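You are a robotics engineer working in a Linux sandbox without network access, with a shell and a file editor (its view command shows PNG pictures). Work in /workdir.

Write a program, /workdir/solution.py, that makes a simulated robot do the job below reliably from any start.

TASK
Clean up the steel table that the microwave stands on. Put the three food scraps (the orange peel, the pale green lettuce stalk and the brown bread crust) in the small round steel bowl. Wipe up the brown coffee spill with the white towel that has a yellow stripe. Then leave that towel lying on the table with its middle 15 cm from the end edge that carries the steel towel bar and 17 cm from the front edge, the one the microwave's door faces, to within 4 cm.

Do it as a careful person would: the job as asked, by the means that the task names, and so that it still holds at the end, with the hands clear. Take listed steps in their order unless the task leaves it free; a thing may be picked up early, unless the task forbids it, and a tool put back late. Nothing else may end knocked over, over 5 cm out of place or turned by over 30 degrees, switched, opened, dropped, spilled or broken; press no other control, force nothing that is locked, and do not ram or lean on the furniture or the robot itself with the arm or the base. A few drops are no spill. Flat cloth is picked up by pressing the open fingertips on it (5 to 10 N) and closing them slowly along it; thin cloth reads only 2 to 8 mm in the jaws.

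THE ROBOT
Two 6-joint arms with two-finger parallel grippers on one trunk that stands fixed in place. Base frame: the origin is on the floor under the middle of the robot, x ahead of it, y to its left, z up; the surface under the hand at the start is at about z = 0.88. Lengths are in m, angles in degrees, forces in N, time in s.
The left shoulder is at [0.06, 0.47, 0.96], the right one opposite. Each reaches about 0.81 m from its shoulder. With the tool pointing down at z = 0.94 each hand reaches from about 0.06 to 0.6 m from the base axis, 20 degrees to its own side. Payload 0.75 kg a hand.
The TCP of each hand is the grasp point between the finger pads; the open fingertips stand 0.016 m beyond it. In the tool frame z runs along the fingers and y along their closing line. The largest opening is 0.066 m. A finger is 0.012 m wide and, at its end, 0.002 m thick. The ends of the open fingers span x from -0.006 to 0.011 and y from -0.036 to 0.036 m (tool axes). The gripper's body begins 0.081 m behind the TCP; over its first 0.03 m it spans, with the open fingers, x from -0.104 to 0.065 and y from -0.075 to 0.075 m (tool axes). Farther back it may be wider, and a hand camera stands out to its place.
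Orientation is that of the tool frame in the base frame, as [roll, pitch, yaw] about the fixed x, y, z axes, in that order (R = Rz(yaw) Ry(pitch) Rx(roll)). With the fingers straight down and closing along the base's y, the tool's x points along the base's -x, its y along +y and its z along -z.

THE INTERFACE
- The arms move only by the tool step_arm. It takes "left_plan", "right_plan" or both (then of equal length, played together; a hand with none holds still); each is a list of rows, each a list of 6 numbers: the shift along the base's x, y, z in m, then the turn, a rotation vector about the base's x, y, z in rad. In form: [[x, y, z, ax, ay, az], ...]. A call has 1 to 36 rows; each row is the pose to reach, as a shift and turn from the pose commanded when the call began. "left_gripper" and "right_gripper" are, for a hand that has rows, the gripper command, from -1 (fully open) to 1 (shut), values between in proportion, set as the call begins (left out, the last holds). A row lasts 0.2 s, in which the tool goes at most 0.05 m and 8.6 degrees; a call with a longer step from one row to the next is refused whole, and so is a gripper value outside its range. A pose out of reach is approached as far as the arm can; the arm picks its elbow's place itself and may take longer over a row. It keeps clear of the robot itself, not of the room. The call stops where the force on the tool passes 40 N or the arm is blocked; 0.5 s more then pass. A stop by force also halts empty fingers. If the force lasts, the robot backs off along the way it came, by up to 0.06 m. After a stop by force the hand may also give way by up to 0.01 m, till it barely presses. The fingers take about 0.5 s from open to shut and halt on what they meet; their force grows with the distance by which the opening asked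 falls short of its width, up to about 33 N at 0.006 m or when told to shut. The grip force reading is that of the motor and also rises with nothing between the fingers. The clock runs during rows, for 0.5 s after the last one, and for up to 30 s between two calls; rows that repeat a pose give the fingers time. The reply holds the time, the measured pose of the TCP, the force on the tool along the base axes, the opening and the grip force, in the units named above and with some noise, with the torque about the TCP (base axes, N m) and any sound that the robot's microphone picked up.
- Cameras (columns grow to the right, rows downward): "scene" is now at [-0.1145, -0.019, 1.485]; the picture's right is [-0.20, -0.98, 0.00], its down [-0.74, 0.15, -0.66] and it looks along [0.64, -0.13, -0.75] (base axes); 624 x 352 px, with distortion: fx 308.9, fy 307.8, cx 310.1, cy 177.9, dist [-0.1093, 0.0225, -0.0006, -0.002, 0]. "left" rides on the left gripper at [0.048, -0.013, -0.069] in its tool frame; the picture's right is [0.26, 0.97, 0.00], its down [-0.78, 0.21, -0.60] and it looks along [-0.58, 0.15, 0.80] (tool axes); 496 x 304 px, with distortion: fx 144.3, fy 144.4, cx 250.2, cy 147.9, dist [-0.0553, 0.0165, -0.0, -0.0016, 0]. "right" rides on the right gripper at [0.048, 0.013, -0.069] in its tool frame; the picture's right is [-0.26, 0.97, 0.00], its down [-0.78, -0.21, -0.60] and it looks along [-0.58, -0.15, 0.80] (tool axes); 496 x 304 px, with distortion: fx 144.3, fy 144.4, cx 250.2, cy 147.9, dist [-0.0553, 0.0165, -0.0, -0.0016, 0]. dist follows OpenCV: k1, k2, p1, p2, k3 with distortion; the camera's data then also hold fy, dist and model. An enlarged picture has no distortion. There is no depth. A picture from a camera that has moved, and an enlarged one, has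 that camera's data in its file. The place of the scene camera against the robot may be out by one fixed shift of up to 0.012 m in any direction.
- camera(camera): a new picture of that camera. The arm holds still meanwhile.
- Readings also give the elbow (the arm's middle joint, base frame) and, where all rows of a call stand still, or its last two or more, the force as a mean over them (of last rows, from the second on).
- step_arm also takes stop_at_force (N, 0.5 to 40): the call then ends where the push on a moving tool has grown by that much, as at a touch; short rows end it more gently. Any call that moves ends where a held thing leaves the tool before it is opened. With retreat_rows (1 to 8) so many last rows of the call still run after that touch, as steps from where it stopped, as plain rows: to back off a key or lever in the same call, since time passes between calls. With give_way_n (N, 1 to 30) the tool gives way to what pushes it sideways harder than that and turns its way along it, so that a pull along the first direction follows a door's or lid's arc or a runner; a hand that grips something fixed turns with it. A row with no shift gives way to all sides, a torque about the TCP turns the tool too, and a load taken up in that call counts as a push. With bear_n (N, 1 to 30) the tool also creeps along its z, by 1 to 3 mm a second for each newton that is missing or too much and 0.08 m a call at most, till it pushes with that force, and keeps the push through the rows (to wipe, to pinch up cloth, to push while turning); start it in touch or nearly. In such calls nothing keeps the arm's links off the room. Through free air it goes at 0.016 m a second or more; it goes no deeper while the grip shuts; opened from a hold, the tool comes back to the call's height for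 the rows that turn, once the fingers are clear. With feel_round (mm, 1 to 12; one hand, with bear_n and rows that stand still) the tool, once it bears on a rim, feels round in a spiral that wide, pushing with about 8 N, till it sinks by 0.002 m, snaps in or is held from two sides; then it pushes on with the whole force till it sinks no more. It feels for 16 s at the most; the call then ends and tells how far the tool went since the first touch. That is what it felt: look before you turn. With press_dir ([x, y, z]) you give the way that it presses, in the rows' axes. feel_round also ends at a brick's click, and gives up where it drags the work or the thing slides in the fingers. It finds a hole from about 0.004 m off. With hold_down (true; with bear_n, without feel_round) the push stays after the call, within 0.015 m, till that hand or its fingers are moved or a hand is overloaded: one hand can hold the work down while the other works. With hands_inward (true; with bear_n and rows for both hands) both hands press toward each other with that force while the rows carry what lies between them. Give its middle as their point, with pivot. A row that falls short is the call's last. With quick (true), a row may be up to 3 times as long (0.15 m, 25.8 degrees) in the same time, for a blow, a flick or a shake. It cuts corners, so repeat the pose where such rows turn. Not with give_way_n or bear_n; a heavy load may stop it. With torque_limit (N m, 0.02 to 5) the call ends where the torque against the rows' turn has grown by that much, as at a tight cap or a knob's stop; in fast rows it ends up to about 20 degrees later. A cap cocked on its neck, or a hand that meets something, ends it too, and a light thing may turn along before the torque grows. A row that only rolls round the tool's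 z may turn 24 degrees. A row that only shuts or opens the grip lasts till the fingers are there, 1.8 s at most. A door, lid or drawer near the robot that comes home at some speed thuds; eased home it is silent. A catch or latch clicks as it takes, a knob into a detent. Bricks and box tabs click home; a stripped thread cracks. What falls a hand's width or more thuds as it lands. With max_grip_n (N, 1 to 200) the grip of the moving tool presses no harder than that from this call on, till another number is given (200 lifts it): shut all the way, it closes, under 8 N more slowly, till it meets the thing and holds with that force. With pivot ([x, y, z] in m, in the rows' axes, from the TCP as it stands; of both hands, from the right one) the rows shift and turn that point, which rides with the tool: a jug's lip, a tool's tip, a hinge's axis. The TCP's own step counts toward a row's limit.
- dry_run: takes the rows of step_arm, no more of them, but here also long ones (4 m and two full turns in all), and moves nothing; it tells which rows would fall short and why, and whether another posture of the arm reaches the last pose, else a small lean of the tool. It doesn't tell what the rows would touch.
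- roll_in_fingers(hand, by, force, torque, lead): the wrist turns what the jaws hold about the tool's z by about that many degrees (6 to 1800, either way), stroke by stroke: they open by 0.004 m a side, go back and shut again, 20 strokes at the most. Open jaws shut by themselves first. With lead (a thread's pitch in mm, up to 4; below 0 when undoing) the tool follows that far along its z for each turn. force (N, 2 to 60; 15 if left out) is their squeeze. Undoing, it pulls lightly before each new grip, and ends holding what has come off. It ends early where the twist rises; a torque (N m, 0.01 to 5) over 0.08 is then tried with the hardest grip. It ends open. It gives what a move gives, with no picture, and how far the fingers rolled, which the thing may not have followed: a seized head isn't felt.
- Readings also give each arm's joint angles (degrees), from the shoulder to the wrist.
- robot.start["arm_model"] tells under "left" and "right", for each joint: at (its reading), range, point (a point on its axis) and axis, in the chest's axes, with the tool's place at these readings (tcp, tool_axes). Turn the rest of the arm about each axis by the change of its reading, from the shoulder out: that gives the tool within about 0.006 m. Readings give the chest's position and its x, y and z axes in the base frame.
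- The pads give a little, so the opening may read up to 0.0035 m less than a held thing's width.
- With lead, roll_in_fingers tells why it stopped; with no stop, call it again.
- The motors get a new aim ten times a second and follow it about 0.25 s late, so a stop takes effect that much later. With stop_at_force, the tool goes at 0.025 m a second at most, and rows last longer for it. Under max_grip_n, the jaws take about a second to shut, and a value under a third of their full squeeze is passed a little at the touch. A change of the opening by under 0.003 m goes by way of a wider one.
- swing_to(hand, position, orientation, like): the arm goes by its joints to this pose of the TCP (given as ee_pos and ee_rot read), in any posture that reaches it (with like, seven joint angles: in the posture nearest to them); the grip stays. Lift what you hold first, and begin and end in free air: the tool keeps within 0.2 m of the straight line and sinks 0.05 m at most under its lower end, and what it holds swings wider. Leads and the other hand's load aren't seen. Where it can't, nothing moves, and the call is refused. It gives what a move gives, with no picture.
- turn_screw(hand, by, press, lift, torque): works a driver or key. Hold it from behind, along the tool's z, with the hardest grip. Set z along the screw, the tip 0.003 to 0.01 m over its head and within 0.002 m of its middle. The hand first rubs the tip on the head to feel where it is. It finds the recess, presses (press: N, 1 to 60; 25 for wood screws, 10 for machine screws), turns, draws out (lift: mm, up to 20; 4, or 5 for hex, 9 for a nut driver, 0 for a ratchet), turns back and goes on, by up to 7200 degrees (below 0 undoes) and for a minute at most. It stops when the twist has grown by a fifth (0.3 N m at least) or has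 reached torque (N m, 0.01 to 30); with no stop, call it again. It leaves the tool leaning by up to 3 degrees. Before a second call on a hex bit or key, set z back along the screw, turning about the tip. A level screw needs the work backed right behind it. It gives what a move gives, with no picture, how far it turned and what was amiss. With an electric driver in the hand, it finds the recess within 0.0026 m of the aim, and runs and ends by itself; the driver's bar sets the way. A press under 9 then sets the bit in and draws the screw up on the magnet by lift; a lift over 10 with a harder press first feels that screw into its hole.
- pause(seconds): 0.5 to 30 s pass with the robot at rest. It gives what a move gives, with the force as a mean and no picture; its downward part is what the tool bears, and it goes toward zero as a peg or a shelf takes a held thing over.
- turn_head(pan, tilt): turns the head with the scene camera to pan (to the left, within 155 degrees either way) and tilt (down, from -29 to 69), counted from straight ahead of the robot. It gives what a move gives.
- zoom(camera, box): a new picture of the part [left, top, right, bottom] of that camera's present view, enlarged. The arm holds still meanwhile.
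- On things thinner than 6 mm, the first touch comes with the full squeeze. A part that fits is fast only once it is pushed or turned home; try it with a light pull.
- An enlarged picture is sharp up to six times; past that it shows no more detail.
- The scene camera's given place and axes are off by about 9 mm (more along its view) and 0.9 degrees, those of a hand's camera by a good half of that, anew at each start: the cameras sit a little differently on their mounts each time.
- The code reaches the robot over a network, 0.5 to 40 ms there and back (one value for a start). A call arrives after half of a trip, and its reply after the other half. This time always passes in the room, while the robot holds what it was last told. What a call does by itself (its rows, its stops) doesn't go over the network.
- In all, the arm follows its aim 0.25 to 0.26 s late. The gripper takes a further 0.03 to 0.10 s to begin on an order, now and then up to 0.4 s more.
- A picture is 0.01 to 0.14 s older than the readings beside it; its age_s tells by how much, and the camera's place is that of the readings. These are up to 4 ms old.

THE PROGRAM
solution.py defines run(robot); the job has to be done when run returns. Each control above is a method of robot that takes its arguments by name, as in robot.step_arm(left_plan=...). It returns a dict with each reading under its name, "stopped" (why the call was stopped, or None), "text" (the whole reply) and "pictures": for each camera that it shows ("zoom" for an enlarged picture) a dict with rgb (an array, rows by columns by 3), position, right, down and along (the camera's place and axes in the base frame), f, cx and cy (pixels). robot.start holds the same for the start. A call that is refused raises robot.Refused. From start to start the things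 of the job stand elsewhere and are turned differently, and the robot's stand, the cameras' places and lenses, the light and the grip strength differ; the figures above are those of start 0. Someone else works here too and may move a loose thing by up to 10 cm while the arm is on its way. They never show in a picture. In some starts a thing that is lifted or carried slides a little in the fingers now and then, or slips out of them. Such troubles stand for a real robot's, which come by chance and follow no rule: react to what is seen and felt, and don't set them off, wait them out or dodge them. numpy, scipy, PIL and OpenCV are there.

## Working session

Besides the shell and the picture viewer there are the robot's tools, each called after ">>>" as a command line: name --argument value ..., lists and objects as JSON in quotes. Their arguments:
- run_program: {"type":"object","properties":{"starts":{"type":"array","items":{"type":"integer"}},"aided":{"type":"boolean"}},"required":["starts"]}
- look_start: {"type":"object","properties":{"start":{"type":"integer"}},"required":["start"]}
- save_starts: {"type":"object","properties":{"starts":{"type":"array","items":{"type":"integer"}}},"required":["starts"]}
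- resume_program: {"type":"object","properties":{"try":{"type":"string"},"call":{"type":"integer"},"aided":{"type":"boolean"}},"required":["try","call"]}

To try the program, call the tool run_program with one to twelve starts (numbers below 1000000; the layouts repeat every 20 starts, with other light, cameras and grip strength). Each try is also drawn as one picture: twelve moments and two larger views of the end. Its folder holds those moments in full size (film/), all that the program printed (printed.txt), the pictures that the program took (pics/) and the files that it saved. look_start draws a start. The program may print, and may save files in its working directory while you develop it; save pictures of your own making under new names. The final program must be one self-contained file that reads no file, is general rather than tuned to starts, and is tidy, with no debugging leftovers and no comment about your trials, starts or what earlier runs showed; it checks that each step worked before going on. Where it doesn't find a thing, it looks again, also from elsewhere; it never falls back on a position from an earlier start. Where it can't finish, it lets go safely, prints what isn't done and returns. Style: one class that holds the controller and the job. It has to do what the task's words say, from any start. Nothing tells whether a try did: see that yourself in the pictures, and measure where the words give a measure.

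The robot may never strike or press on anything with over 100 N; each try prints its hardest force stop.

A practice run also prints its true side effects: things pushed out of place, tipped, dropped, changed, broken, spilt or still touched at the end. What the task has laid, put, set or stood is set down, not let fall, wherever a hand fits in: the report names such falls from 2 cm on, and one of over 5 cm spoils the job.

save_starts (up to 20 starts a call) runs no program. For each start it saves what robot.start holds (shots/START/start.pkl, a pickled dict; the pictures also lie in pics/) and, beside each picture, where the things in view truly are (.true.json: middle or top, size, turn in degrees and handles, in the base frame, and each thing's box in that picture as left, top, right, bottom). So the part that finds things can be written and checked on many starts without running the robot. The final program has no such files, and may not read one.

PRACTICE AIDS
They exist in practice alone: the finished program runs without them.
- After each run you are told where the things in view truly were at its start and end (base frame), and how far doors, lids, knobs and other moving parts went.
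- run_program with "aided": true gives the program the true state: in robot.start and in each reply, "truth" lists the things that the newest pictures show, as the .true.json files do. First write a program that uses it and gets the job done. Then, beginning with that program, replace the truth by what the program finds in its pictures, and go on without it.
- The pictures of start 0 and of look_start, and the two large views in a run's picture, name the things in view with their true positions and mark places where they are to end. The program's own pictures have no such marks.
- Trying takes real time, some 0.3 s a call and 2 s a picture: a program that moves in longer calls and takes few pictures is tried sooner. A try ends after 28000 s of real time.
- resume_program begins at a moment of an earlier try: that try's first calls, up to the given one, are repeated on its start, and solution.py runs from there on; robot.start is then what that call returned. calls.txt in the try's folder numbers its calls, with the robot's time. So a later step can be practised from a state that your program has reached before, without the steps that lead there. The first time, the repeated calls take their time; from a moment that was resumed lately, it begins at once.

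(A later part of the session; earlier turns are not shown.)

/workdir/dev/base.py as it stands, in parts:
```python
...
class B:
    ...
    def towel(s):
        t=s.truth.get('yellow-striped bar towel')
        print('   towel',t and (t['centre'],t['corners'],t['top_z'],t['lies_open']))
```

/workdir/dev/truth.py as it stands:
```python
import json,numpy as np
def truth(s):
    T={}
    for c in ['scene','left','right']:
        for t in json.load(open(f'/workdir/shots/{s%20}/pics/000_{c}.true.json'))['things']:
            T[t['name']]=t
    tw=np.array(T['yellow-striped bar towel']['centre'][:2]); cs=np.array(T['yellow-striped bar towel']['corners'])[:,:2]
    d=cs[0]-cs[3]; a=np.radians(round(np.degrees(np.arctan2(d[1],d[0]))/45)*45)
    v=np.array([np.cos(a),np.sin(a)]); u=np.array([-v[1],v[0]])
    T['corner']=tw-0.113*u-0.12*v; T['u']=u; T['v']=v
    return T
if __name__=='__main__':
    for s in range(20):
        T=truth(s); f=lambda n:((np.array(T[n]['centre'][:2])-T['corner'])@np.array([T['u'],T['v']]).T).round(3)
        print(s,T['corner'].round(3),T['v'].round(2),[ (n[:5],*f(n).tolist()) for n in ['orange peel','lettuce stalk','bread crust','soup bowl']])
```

View /workdir/view/a.png

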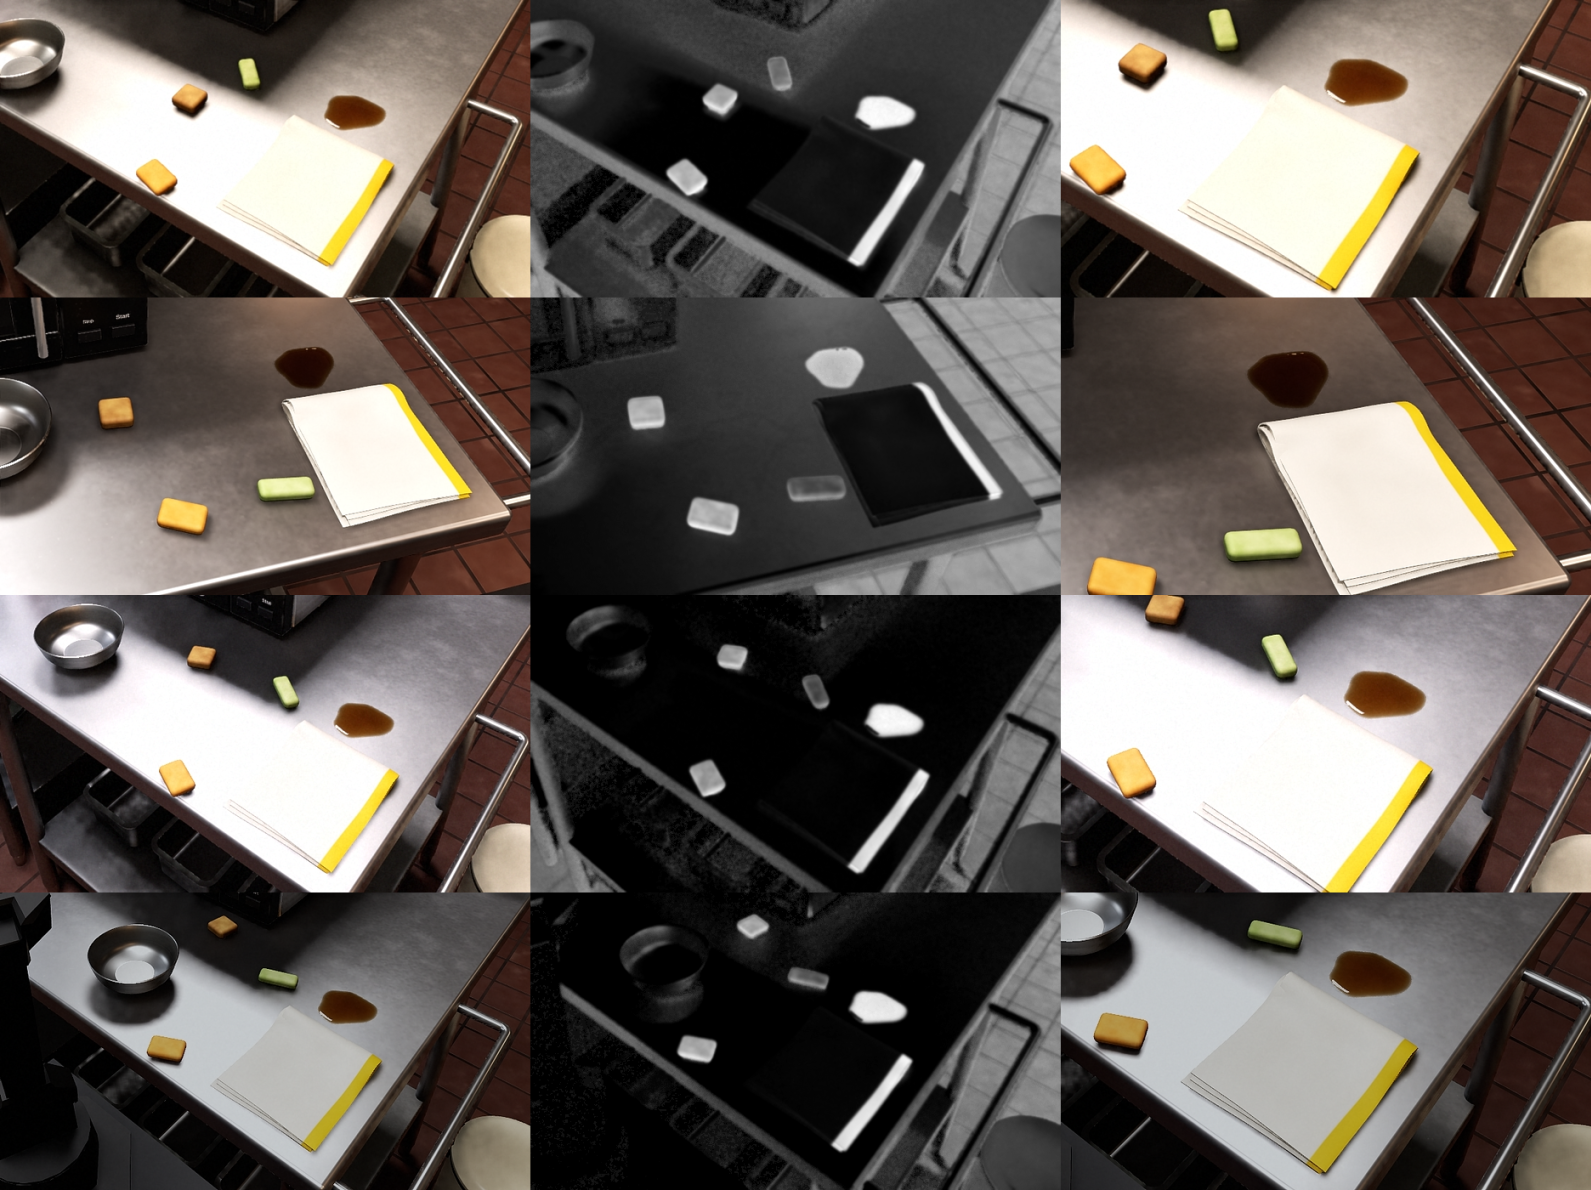

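```bash
cd /workdir; cat > dev/p0_head.py <<'E'
"""Clean the microwave's table: scraps into the bowl, wipe up the spill, lay the towel down."""
import itertools

import cv2
import numpy as np
from scipy.optimize import least_squares
from scipy.spatial.transform import Rotation

# Places on the table are (u, v): u from the end edge with the towel bar, v from the front edge.
# A hand's pose is (x, y, z, heading, lean): the fingers lean toward the heading, in degrees.
TABLE_Z = 0.88
TABLE_SIZE = (0.84, 0.76)
TOWEL_GOAL = np.array([0.15, 0.17])
TOWEL_HALF = (0.09, 0.077)
STRIPE_TO_MIDDLE = 0.069
DISPLAY_Z = 1.11
BOWL_RADIUS, BOWL_HEIGHT = 0.069, 0.051
SCRAPS = {"orange peel": (0.05, 0.034, 0.014),
          "lettuce stalk": (0.06, 0.024, 0.016),
          "bread crust": (0.04, 0.04, 0.018)}

HANDS = ("left", "right")
FULL_OPENING = 0.066


class Trouble(Exception):
    """A step did not work."""


class TableCleaner:
E
cat > dev/p1_vision.py <<'E'
    # ------------------------------------------------------------------ picture geometry

    @staticmethod
    def unit(degrees):
        angle = np.radians(degrees)
        return np.stack([np.cos(angle), np.sin(angle)], axis=-1)

    @staticmethod
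    def bearing(vector):
        return np.degrees(np.arctan2(vector[..., 1], vector[..., 0]))

    @staticmethod
    def wrap(degrees, period=360):
        return (degrees + period / 2) % period - period / 2

    @staticmethod
    def at_height(xy, z):
        xy = np.asarray(xy, float)
        return np.concatenate([xy, np.broadcast_to(z, xy.shape[:-1])[..., None]], axis=-1)

    def to_base(self, uv):
        return self.corner + np.asarray(uv) @ self.axes

    def to_table(self, xy):
        return (np.asarray(xy)[..., :2] - self.corner) @ self.axes.T

    def on_table(self, xy, margin=0.0):
        uv = self.to_table(xy)
        return np.all((uv > margin) & (uv < np.array(TABLE_SIZE) - margin), axis=-1)

    @staticmethod
    def project(pic, points):
        """Pixels of points; those that the lens cannot see land far outside the picture."""
        d = points - pic["position"]
        depth = np.maximum(d @ pic["along"], 1e-3)
        x, y = d @ pic["right"] / depth, d @ pic["down"] / depth
        r2 = x * x + y * y
        k1, k2, p1, p2 = pic.get("dist", np.zeros(5))[:4]
        k = 1 + k1 * r2 + k2 * r2 * r2
        px = np.stack([pic["f"] * (x * k + 2 * p1 * x * y + p2 * (r2 + 2 * x * x)) + pic["cx"],
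                       pic.get("fy", pic["f"]) * (y * k + p1 * (r2 + 2 * y * y) + 2 * p2 * x * y)
                       + pic["cy"]], axis=-1)
        return np.clip(px, -2e4, 2e4)

    @staticmethod
    def rays(pic, pixels):
        lens = np.array([[pic["f"], 0, pic["cx"]], [0, pic.get("fy", pic["f"]), pic["cy"]], [0, 0, 1]])
        flat = cv2.undistortPoints(np.array(pixels, float).reshape(-1, 1, 2), lens,
                                   np.array(pic.get("dist", np.zeros(5)), float))[:, 0]
        return flat[:, :1] * pic["right"] + flat[:, 1:] * pic["down"] + pic["along"]

    def on_plane(self, pic, pixels, z):
        """Where the rays of pixels meet the level plane at z (far away if they never do)."""
        rays = self.rays(pic, pixels)
        reach = (z - pic["position"][2]) / np.minimum(rays[:, 2:], -1e-3)
        return pic["position"][:2] + rays[:, :2] * reach

    def sample(self, pic, image, xy, z):
        """The image's values at a grid of places on a level plane, and which of them it shows."""
        px = self.project(pic, self.at_height(xy, z)).astype(np.float32)
        height, width = image.shape[:2]
        seen = np.all((px > 1) & (px < [width - 2, height - 2]), axis=-1)
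        return cv2.remap(image, px[..., 0], px[..., 1], cv2.INTER_LINEAR,
                         borderMode=cv2.BORDER_REPLICATE), seen

    @staticmethod
    def grid(first, second):
        return np.stack(np.meshgrid(first, second), axis=-1)

    def outline_mask(self, pic, points):
        mask = np.zeros(pic["rgb"].shape[:2], np.uint8)
        hull = cv2.convexHull(self.project(pic, points).round().astype(np.int32))
        return cv2.fillConvexPoly(mask, hull, 1) > 0

    @staticmethod
    def smoothed(pic, sigma=0.8):
        return cv2.GaussianBlur(pic["rgb"].astype(np.float32), (0, 0), sigma)

    def balanced(self, pic):
        """Red, green and blue, with the colour cast taken out by way of the grey steel."""
        rgb = self.smoothed(pic)
        top, low = rgb.max(axis=2), rgb.min(axis=2)
        grey = (low > 0.7 * top) & (top > 70) & (top < 245)
        if grey.sum() > 500:
            cast = np.median(rgb[grey] / rgb[grey].mean(axis=1, keepdims=True), axis=0)
            rgb = rgb / np.clip(cast, 0.9, 1.1).astype(np.float32)
        return cv2.split(rgb)

    @staticmethod
    def blobs(mask, least):
        count, labels, stats, _ = cv2.connectedComponentsWithStats(mask.astype(np.uint8))
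        return [labels == i for i in range(1, count) if stats[i, cv2.CC_STAT_AREA] >= least]

    @staticmethod
    def pixels_of(mask):
        return np.argwhere(mask)[:, ::-1].astype(float)

    # ------------------------------------------------------------------ table and microwave

    def find_displays(self, pic):
        """Rays to light blue digits on black within the robot's surroundings."""
        red, green, blue = cv2.split(self.smoothed(pic, 1.2))
        lit = (np.minimum(green, blue) - red > 18) & (green > 0.8 * blue) & (green > 70)
        found = []
        for blob in self.blobs(cv2.dilate(lit.astype(np.uint8), np.ones((7, 7))), 80):
            around = cv2.dilate(blob.astype(np.uint8), np.ones((7, 7))) > blob
            pixel = self.pixels_of(blob & lit).mean(axis=0)
            place = self.on_plane(pic, pixel, DISPLAY_Z)[0]
            if np.median(green[around]) < 60 and np.linalg.norm(place) < 1.5:
                found.append((place, self.rays(pic, pixel)[0]))
        return found

    def find_table(self, pic):
        """Fit the front and end edges of a bright top around the microwave's display."""
        steel = np.log(self.smoothed(pic).min(axis=2) + 10)
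        us, vs = np.arange(-0.75, 0.75, 0.01), np.arange(-0.65, 0.55, 0.01)
        corners = self.grid(us, vs)
        plausible = np.all(corners < -0.18, axis=-1)
        best = (0.85, None, None)
        for (anchor, _), turn in itertools.product(self.find_displays(pic), range(0, 360, 2)):
            axes = self.unit(np.array([turn + 90, turn]))
            if anchor @ axes[1] < 0.2:
                continue
            view, seen = self.sample(pic, steel, anchor + corners @ axes, TABLE_Z)
            across = np.clip(np.roll(view, -1, 1) - np.roll(view, 1, 1), -0.7, 0.7) * seen
            inward = np.clip(np.roll(view, -1, 0) - np.roll(view, 1, 0), -0.7, 0.7) * seen
            front = cv2.blur(inward, (70, 1), anchor=(0, 0))
            end = cv2.blur(across, (1, 55), anchor=(0, 0))
            top = cv2.blur(view, (70, 15), anchor=(0, 0))
            score = (front + end + 0.5 * np.minimum(top - 4.6, 0.2)) * plausible
            at = np.unravel_index(score.argmax(), score.shape)
            if score[at] > best[0]:
                best = (score[at], anchor + corners[at] @ axes, axes)
        if best[1] is not None:
            self.corner, self.axes = best[1:]
        return best[1] is not None

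    def refine_table(self, pic):
        """Lay both edges exactly on the step from the bright top to what lies around it."""
        steel = np.log(self.smoothed(pic).min(axis=2) + 10)
        offsets = np.arange(-0.03, 0.03, 0.001)
        strips = (self.grid(np.arange(0.03, 0.7, 0.005), offsets),
                  self.grid(np.arange(0.03, 0.45, 0.005), offsets)[..., ::-1])
        best = None
        for turn in self.bearing(self.axes[1]) + np.arange(-3, 3.1, 0.25):
            axes = self.unit(np.array([turn + 90, turn]))
            score, shift = 0, []
            for strip in strips:
                view, seen = self.sample(pic, steel, self.corner + strip @ axes, TABLE_Z)
                steps = (np.clip(view[6:] - view[:-6], -1, 1) * seen[3:-3]).mean(axis=1)
                score += steps.max()
                shift.append(offsets[3 + steps.argmax()])
            if best is None or score > best[0]:
                best = (score, self.corner + np.array(shift[::-1]) @ axes, axes)
        self.corner, self.axes = best[1:]

    def find_microwave(self, wide, close):
        """The (u, v) of the display on the microwave's front, from the front's black lower edge."""
        displays = [d for d in self.find_displays(wide) if self.on_table(d[0])]
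        if not displays:
            return None
        place, ray = displays[0]
        u, v = self.to_table(place)
        vs = np.arange(v - 0.05, v + 0.05, 0.001)
        strip = self.to_base(self.grid(np.arange(u, u + 0.35, 0.005), vs))
        view, seen = self.sample(close, np.log(self.smoothed(close).mean(axis=2) + 5), strip, TABLE_Z + 0.005)
        steps = (np.clip(view[:-10] - view[10:], -1, 1) * seen[5:-5]).mean(axis=1)
        front = vs[5 + steps.argmax()]
        along = self.axes @ ray[:2]
        return np.array([u + (front - v) * along[0] / along[1], front])

    # ------------------------------------------------------------------ loose things

    def find_bowl(self, pic, near, span):
        """The middle of the bowl's rim within span of a place, and how much of the rim shows."""
        step = 0.002
        count = int((span + BOWL_RADIUS) / step) + 4
        offsets = self.grid(*[np.arange(-count, count + 1) * step] * 2)
        size = int(BOWL_RADIUS / step) + 3
        spokes = offsets[count - size:count + size + 1, count - size:count + size + 1] @ [1, 1j]
        ring = np.exp(-((abs(spokes) - BOWL_RADIUS) / step) ** 2 / 2)
        ring = ring / ring.sum() * np.exp(2j * np.angle(spokes))
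        bright = np.log(self.smoothed(pic, 0.6).mean(axis=2) + 20)
        view, seen = self.sample(pic, bright, near + offsets, TABLE_Z + BOWL_HEIGHT)
        slope = cv2.Sobel(view, cv2.CV_64F, 1, 0) + 1j * cv2.Sobel(view, cv2.CV_64F, 0, 1)
        edges = slope ** 2 / (abs(slope) ** 2 + 0.3 ** 2) * seen
        score = cv2.filter2D(edges.real, -1, ring.real) + cv2.filter2D(edges.imag, -1, ring.imag)
        score *= (np.linalg.norm(offsets, axis=-1) < span) & self.on_table(near + offsets)
        at = np.unravel_index(score.argmax(), score.shape)
        return near + offsets[at], score[at]

    def bowl_mask(self, pic, bowl):
        circle = self.unit(np.arange(0, 360, 10))
        return self.outline_mask(pic, np.vstack([
            self.at_height(bowl + (BOWL_RADIUS + 0.003) * circle, TABLE_Z + BOWL_HEIGHT),
            self.at_height(bowl + 0.058 * circle, TABLE_Z + 0.02),
            self.at_height(bowl + 0.04 * circle, TABLE_Z)]))

    def food_colours(self, pic):
        """Masks of pale green and of orange to brown."""
        red, green, blue = self.balanced(pic)
        yellow = (green - blue) / (green + 15)
        pale_green = (green > 0.97 * red) & (yellow > 0.17) & (green > 40)
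        warm = ((yellow > 0.27) & (green < 0.97 * red) & (green > 0.56 * red) & (red > 55)
                & (green - blue > 0.7 * (red - green)))
        return [cv2.morphologyEx(mask.astype(np.uint8), cv2.MORPH_OPEN, np.ones((3, 3))) > 0
                for mask in (pale_green, warm)]

    def find_scraps(self, pic, hidden=False):
        """Scraps on the table, outside the hidden part of the picture."""
        red, green, blue = self.balanced(pic)
        found = []
        for names, mask in zip((["lettuce stalk"], ["orange peel", "bread crust"]), self.food_colours(pic)):
            for blob in self.blobs(mask & ~np.asarray(hidden), 40):
                pixels = self.pixels_of(blob)
                places = self.on_plane(pic, pixels, TABLE_Z + 0.008).astype(np.float32)
                middle = np.median(places, axis=0)
                if not self.on_table(middle, -0.03) or self.to_table(middle)[0] > TABLE_SIZE[0]:
                    continue
                if np.median(blue[blob] / (green[blob] + 1)) < 0.27 and np.median(green[blob] / red[blob]) > 0.8:
                    continue
                area = cv2.contourArea(cv2.convexHull(places))
                if 0.0003 < area < 0.007 and np.ptp(places, axis=0).max() < 0.13:
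                    chroma = np.maximum(red, green) - blue
                    body = blob & (chroma > 0.4 * np.percentile(chroma[blob], 80))
                    scrap = self.fit_scrap(pic, body, names)
                    rim = cv2.dilate(np.pad(blob, 1).astype(np.uint8), np.ones((5, 5))) > 0
                    cut = np.pad(np.broadcast_to(hidden, blob.shape), 1, constant_values=True)
                    scrap["whole"] = not (rim & cut).any()
                    found.append(scrap)
        return found

    def fit_scrap(self, pic, mask, names):
        """Fit a rounded block, lying flat or on its side, to an outline in the picture."""
        rounding = 0.004
        normals = self.unit(np.arange(0, 360, 15))
        pixels = self.pixels_of(mask)
        extent = (pixels @ normals.T).max(axis=0) + 0.4
        start = self.on_plane(pic, pixels.mean(axis=0), TABLE_Z + 0.008)[0]
        signs = np.array(list(itertools.product((-1, 1), repeat=3)))
        metres = np.linalg.norm(self.at_height(start, TABLE_Z) - pic["position"]) / pic["f"]

        def misfit(guess, size):
            corners = signs * (np.array(size) / 2 - rounding)
            axes = self.unit(np.array([0, 90]) + np.degrees(guess[3]))
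            points = self.at_height(guess[:2] + corners[:, :2] @ axes,
                                    TABLE_Z + guess[2] + size[2] / 2 + corners[:, 2])
            outline = (self.project(pic, points) @ normals.T).max(axis=0) + rounding / metres
            return np.append((outline - extent) * metres, guess[2] * self.height_trust(pic))

        fits = []
        for name in names:
            long, wide, high = SCRAPS[name]
            for size, penalty in (((long, wide, high), 0), ((long, high, wide), 0.0008)):
                turn = min(np.radians(np.arange(0, 180, 15)),
                           key=lambda a: np.std(misfit(np.r_[start, 0, a], size)))
                fit = least_squares(misfit, np.r_[start, 0, turn], args=(size,),
                                    x_scale=[0.01, 0.01, 0.01, 0.3], max_nfev=25)
                fits.append({"name": name, "size": size, "xy": fit.x[:2], "rise": fit.x[2],
                             "turn": np.degrees(fit.x[3]), "misfit": np.sqrt(np.mean(fit.fun ** 2)) + penalty})
        return min(fits, key=lambda fit: fit["misfit"])

    @staticmethod
    def height_trust(pic):
        """From close by, a thing's size tells its distance; from afar only the table's height does."""
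        return 0.5 if pic["position"][2] < TABLE_Z + 0.3 else 20.0

    def find_towel(self, pic):
        """The towel's middle and turn, from its stripe and the side on which the cloth lies."""
        red, green, blue = self.balanced(pic)
        stripe = (blue < 0.36 * green) & (green > 0.76 * red) & (green < 1.1 * red) & (green > 70)
        best = None
        for blob in self.blobs(cv2.dilate(stripe.astype(np.uint8), np.ones((5, 5))), 60):
            places = self.on_plane(pic, self.pixels_of(blob & stripe), TABLE_Z + 0.007)
            middle = places.mean(axis=0)
            along, across = np.linalg.eigh(np.cov(places.T))[1].T[::-1]
            ends = np.percentile((places - middle) @ along, [0.5, 99.5])
            length = ends[1] - ends[0]
            if self.on_table(middle, -0.02) and 0.08 < length < 0.3 and (best is None or length > best[0]):
                best = (length, middle + along * ends.mean(), along, across)
        if best is None:
            return None
        length, middle, along, across = best
        white = np.minimum(np.minimum(red, green), blue)

        def likeness(side):
            patch = self.grid(np.linspace(-0.06, 0.06, 15), np.linspace(0.025, 0.125, 15))
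            places = middle + patch @ np.array([along, side * across])
            view, seen = self.sample(pic, white, places, TABLE_Z + 0.005)
            level = np.percentile(view * seen * self.on_table(places), [15, 85])
            known = self.towel is not None and side * across @ self.towel["inward"] > 0.5
            return 2 * level[0] - level[1] + 80 * known

        inward = max((1, -1), key=likeness) * across
        return {"xy": middle + STRIPE_TO_MIDDLE * inward, "turn": self.bearing(along), "inward": inward,
                "flat": length > 0.15}

    def find_spill(self, pic):
        """The outline of the largest dark brown patch on the table."""
        red, green, blue = self.balanced(pic)
        brown = (blue < 0.3 * red - 1) & (green < 0.6 * red) & (red > 12)
        best = (0.0006, None)
        for blob in self.blobs(cv2.morphologyEx(brown.astype(np.uint8), cv2.MORPH_OPEN, np.ones((3, 3))), 60):
            places = self.on_plane(pic, self.pixels_of(blob), TABLE_Z).astype(np.float32)
            outline = cv2.convexHull(places)[:, 0]
            area = cv2.contourArea(outline)
            if self.on_table(outline).all() and best[0] < area < 0.03:
                best = (area, outline.astype(float))
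        return best[1]
E
cat > dev/test_scene.py <<'E'
import sys,pickle,numpy as np,cv2,time
sys.path.insert(0,'dev')
from truth import truth
exec(open('dev/p0_head.py').read()+open('dev/p1_vision.py').read())
np.set_printoptions(precision=1,suppress=True,linewidth=200)
print('start pictures')
for s in range(20):
    T=truth(s); c=TableCleaner(); pic=pickle.load(open(f'shots/{s}/start.pkl','rb'))['pictures']['scene']
    t=time.time(); ok=c.find_table(pic)
    print(s,len(c.find_displays(pic)),ok,ok and ((c.corner-T['corner'])*1e3, c.bearing(c.axes[1])-c.bearing(T['v'])),round(time.time()-t,1),end=' | ')
print()
for s in [0,1,3,4,5,6,7,8,10,11]:
    pics=pickle.load(open(f'runs/010_start{s}/survey.pkl','rb')); T=truth(s); c=TableCleaner(); c.towel=None
    assert c.find_table(pics[1]); c.refine_table(pics[2])
    tt=lambda p:(np.array(p[:2])-T['corner'])@np.array([T['u'],T['v']]).T
    bowl,sc=c.find_bowl(pics[2],c.to_base([0.42,0.2]),0.45)
    tw=c.find_towel(pics[3]); sp=c.find_spill(pics[3])
    print(s,'corner',(c.corner-T['corner'])*1e3,round(c.bearing(c.axes[1])-c.bearing(T['v']),1),'mw',c.find_microwave(pics[1],pics[2])*1e3,'bowl',(c.to_table(bowl)-tt(T['soup bowl']['centre']))*1e3,round(sc,2),'towel',c.to_table(tw['xy'])*1e3,tw['flat'],'spill',c.to_table(sp).min(0)*1e3,c.to_table(sp).max(0)*1e3)
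    for k in (3,4):
        print('    ',[(x['name'][:3],x['size'][1],(c.to_table(x['xy'])-tt(T[x['name']]['centre']))*1e3,int(c.wrap(x['turn']-T[x['name']]['yaw'],90)),round(float(x['misfit'])*1e3,1),x['whole']) for x in c.find_scraps(pics[k],c.bowl_mask(pics[k],bowl))])
E
python3 dev/test_scene.py | sed 's/array//g; s/np.float64//g'
```

```text
start pictures
0 1 True (([-5.1, 15.8]), (0.9999999999999787)) 0.1 | 1 1 True (([ -9.9, -11.4]), (0.0)) 0.1 | 2 1 True (([-1.5, 29.2]), (0.0)) 0.1 | 3 1 True (([-1.8, 11.3]), (-1.000000000000007)) 0.1 | 4 1 True (([ 1. , 47.9]), (0.0)) 0.1 | 5 1 True (([-20.6,   5.3]), (-1.000000000000007)) 0.1 | 6 1 True (([17. , 10.1]), (0.0)) 0.1 | 7 1 True (([-7.2,  6.3]), (-1.000000000000007)) 0.1 | 8 1 True (([  8.2, -14.4]), (0.0)) 0.1 | 9 1 True (([ 1.3, -9.2]), (2.0)) 0.1 | 10 1 True (([11.9, -1.2]), (0.9999999999999787)) 0.1 | 11 0 False False 0.0 | 12 1 True (([-9., 18.]), (0.0)) 0.1 | 13 1 True (([-11.9,  22.3]), (0.0)) 0.1 | 14 1 True (([14.6, 20.1]), (0.0)) 0.1 | 15 1 True (([-2.6,  6. ]), (-1.000000000000007)) 0.1 | 16 1 True (([ 9.1, 13.4]), (2.0)) 0.1 | 17 1 True (([-23.4,  11.6]), (0.9999999999999787)) 0.1 | 18 1 True (([-3.4, 13.9]), (0.0)) 0.1 | 19 1 True (([7.8, 3.2]), (0.0)) 0.1 | 
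0 corner [-4.1 17.3] 0.2 mw [361.2 337.1] bowl [-19.1  -7.1] 0.77 towel [102.9 117.1] True spill [ 81.7 234. ] [148.8 296.4]
     [('let', 0.024, ([-8.2, -4.1]), 0, 1.6, True), ('bre', 0.04, ([-9.4, -2.8]), 1, 4.3, True), ('ora', 0.034, ([-176.4,  228.6]), -5, 5.6, True), ('ora', 0.034, ([-11.9,  -2. ]), -1, 2.9, True)]
     [('let', 0.024, ([-5., -5.]), -6, 3.4, False), ('bre', 0.04, ([-9.5, -3.3]), 1, 3.7, True)]
1 corner [-21.5  -6.7] -0.2 mw [367.8 340.4] bowl [-7.9 -2.4] 0.66 towel [105.3 119.6] True spill [ 78.4 230.5] [153.9 300.9]
     [('let', 0.024, ([-5.8, -0.7]), 0, 1.0, True), ('bre', 0.04, ([-7.7, -0.9]), 1, 2.2, True), ('ora', 0.034, ([-6.3, -0.8]), 0, 1.5, True)]
     [('bre', 0.04, ([-7.7,  0.5]), 0, 2.9, True), ('ora', 0.034, ([-6.4, -0.2]), -1, 1.5, True)]
3 corner [ 4.5 10.7] -0.8 mw [360.6 338.6] bowl [-14.4  -6.1] 0.81 towel [102.9 115.3] True spill [ 80.  230.3] [150.4 295.5]
     [('let', 0.024, ([-8.5, -3.1]), -1, 2.0, True), ('ora', 0.034, ([ 69.7, 280.2]), 12, 2.3, True), ('ora', 0.034, ([-10. ,  -1.8]), 1, 2.7, True)]
     [('ora', 0.034, ([ 71. , 277.4]), 24, 2.8, False)]
4 corner [ 0.7 13.4] -0.5 mw [358.7 335.8] bowl [-22.6  -6.2] 0.68 towel [104.4 117.3] True spill [ 76.7 227.8] [150.5 297.5]
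     [('bre', 0.04, ([-14.5,  -3.3]), 0, 2.8, True), ('ora', 0.034, ([-12. ,  -2.2]), -1, 1.8, True)]
     [('let', 0.024, ([-17.7,  -3.5]), -1, 2.4, True), ('bre', 0.04, ([-14.7,  -2.3]), 0, 3.3, True)]
5 corner [-22.2   9.8] -1.5 mw [348.8 326.8] bowl [-23.3  -6.3] 0.67 towel [103. 115.] True spill [ 80.2 228.7] [145.6 287.5]
     [('let', 0.024, ([-11.5, -10.2]), -1, 2.3, True), ('ora', 0.034, ([118. , 194.2]), -42, 3.6, True), ('ora', 0.014, ([-166.9,  212.6]), -11, 5.1, True), ('ora', 0.034, ([-12.3,  -1.8]), -1, 3.0, True)]
     [('ora', 0.034, ([116.7, 193.3]), -42, 2.9, True)]
6 corner [8.7 8.3] 0.0 mw [371.1 341. ] bowl [-6. -2.] 0.72 towel [105.7 121.4] True spill [ 78.6 232.1] [155.6 303.4]
     [('let', 0.024, ([-4. , -0.2]), 0, 1.6, True), ('ora', 0.034, ([ 87.4, 240.1]), 11, 4.9, False), ('ora', 0.034, ([-3. ,  0.1]), 0, 1.8, True)]
     [('let', 0.024, ([-0.9,  1. ]), -8, 3.6, False), ('bre', 0.04, ([-4.1,  2.3]), 1, 3.5, True), ('bre', 0.018, ([ -90.8, -243.7]), 34, 4.2, False)]
7 corner [-0.3 10.8] -0.8 mw [365.3 343.7] bowl [-10.   -3.7] 0.83 towel [103.8 116.4] True spill [ 82.1 234.7] [150.3 297.1]
     [('let', 0.024, ([-6.1, -2.7]), -1, 2.5, True), ('bre', 0.04, ([-3.9, -0.6]), 3, 3.3, True), ('ora', 0.034, ([-6.4, -1.5]), 0, 2.9, True), ('ora', 0.014, ([-233.8,   91.3]), 40, 5.3, True)]
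     [('let', 0.024, ([-3.4, -4. ]), -10, 3.6, False), ('ora', 0.034, ([-6. , -1.7]), 0, 2.6, True)]
8 corner [ 2.  -8.3] -1.2 mw [369.9 348.1] bowl [-2.8 -5.1] 0.82 towel [105.7 123.3] True spill [ 79.2 236.4] [155.7 309.7]
     [('let', 0.024, ([-4.4, -0.1]), 0, 0.7, True), ('bre', 0.04, ([-2.4,  2.7]), -1, 1.4, True), ('ora', 0.034, ([-3.7,  1.1]), 0, 0.8, True)]
     [('bre', 0.04, ([-2.3,  4.1]), -1, 2.2, True), ('ora', 0.034, ([1.4, 4.9]), -27, 4.5, False)]
10 corner [15.1 -1. ] -0.0 mw [368.2 347.3] bowl [-10.5  -4.1] 0.81 towel [102.5 116.2] True spill [ 81.2 235.7] [149.8 299.3]
     [('let', 0.024, ([-9.3, -1.7]), 0, 2.3, True), ('bre', 0.04, ([-2.2,  2.3]), 4, 3.0, True), ('ora', 0.014, ([-156.9,  167.4]), 39, 5.7, True), ('ora', 0.034, ([-8.9, -1.3]), 0, 2.8, True)]
     [('ora', 0.034, ([ 69. , 232.6]), 17, 11.9, False), ('ora', 0.034, ([-3.6,  6.7]), 0, 7.2, False)]
11 corner [-8.9  8.1] 0.0 mw [356.1 332.9] bowl [-16.  -5.] 0.72 towel [103.1 117.6] True spill [ 80.1 233. ] [148.9 295.8]
     [('let', 0.024, ([-8.3, -5. ]), 0, 2.3, True), ('bre', 0.04, ([-9. , -5.2]), 4, 3.9, True), ('ora', 0.034, ([-183.3,  227.8]), -29, 11.7, True), ('ora', 0.034, ([-11.,  -1.]), -4, 3.1, True)]
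     [('bre', 0.04, ([-10.1,  -6.8]), 4, 3.2, True)]
```

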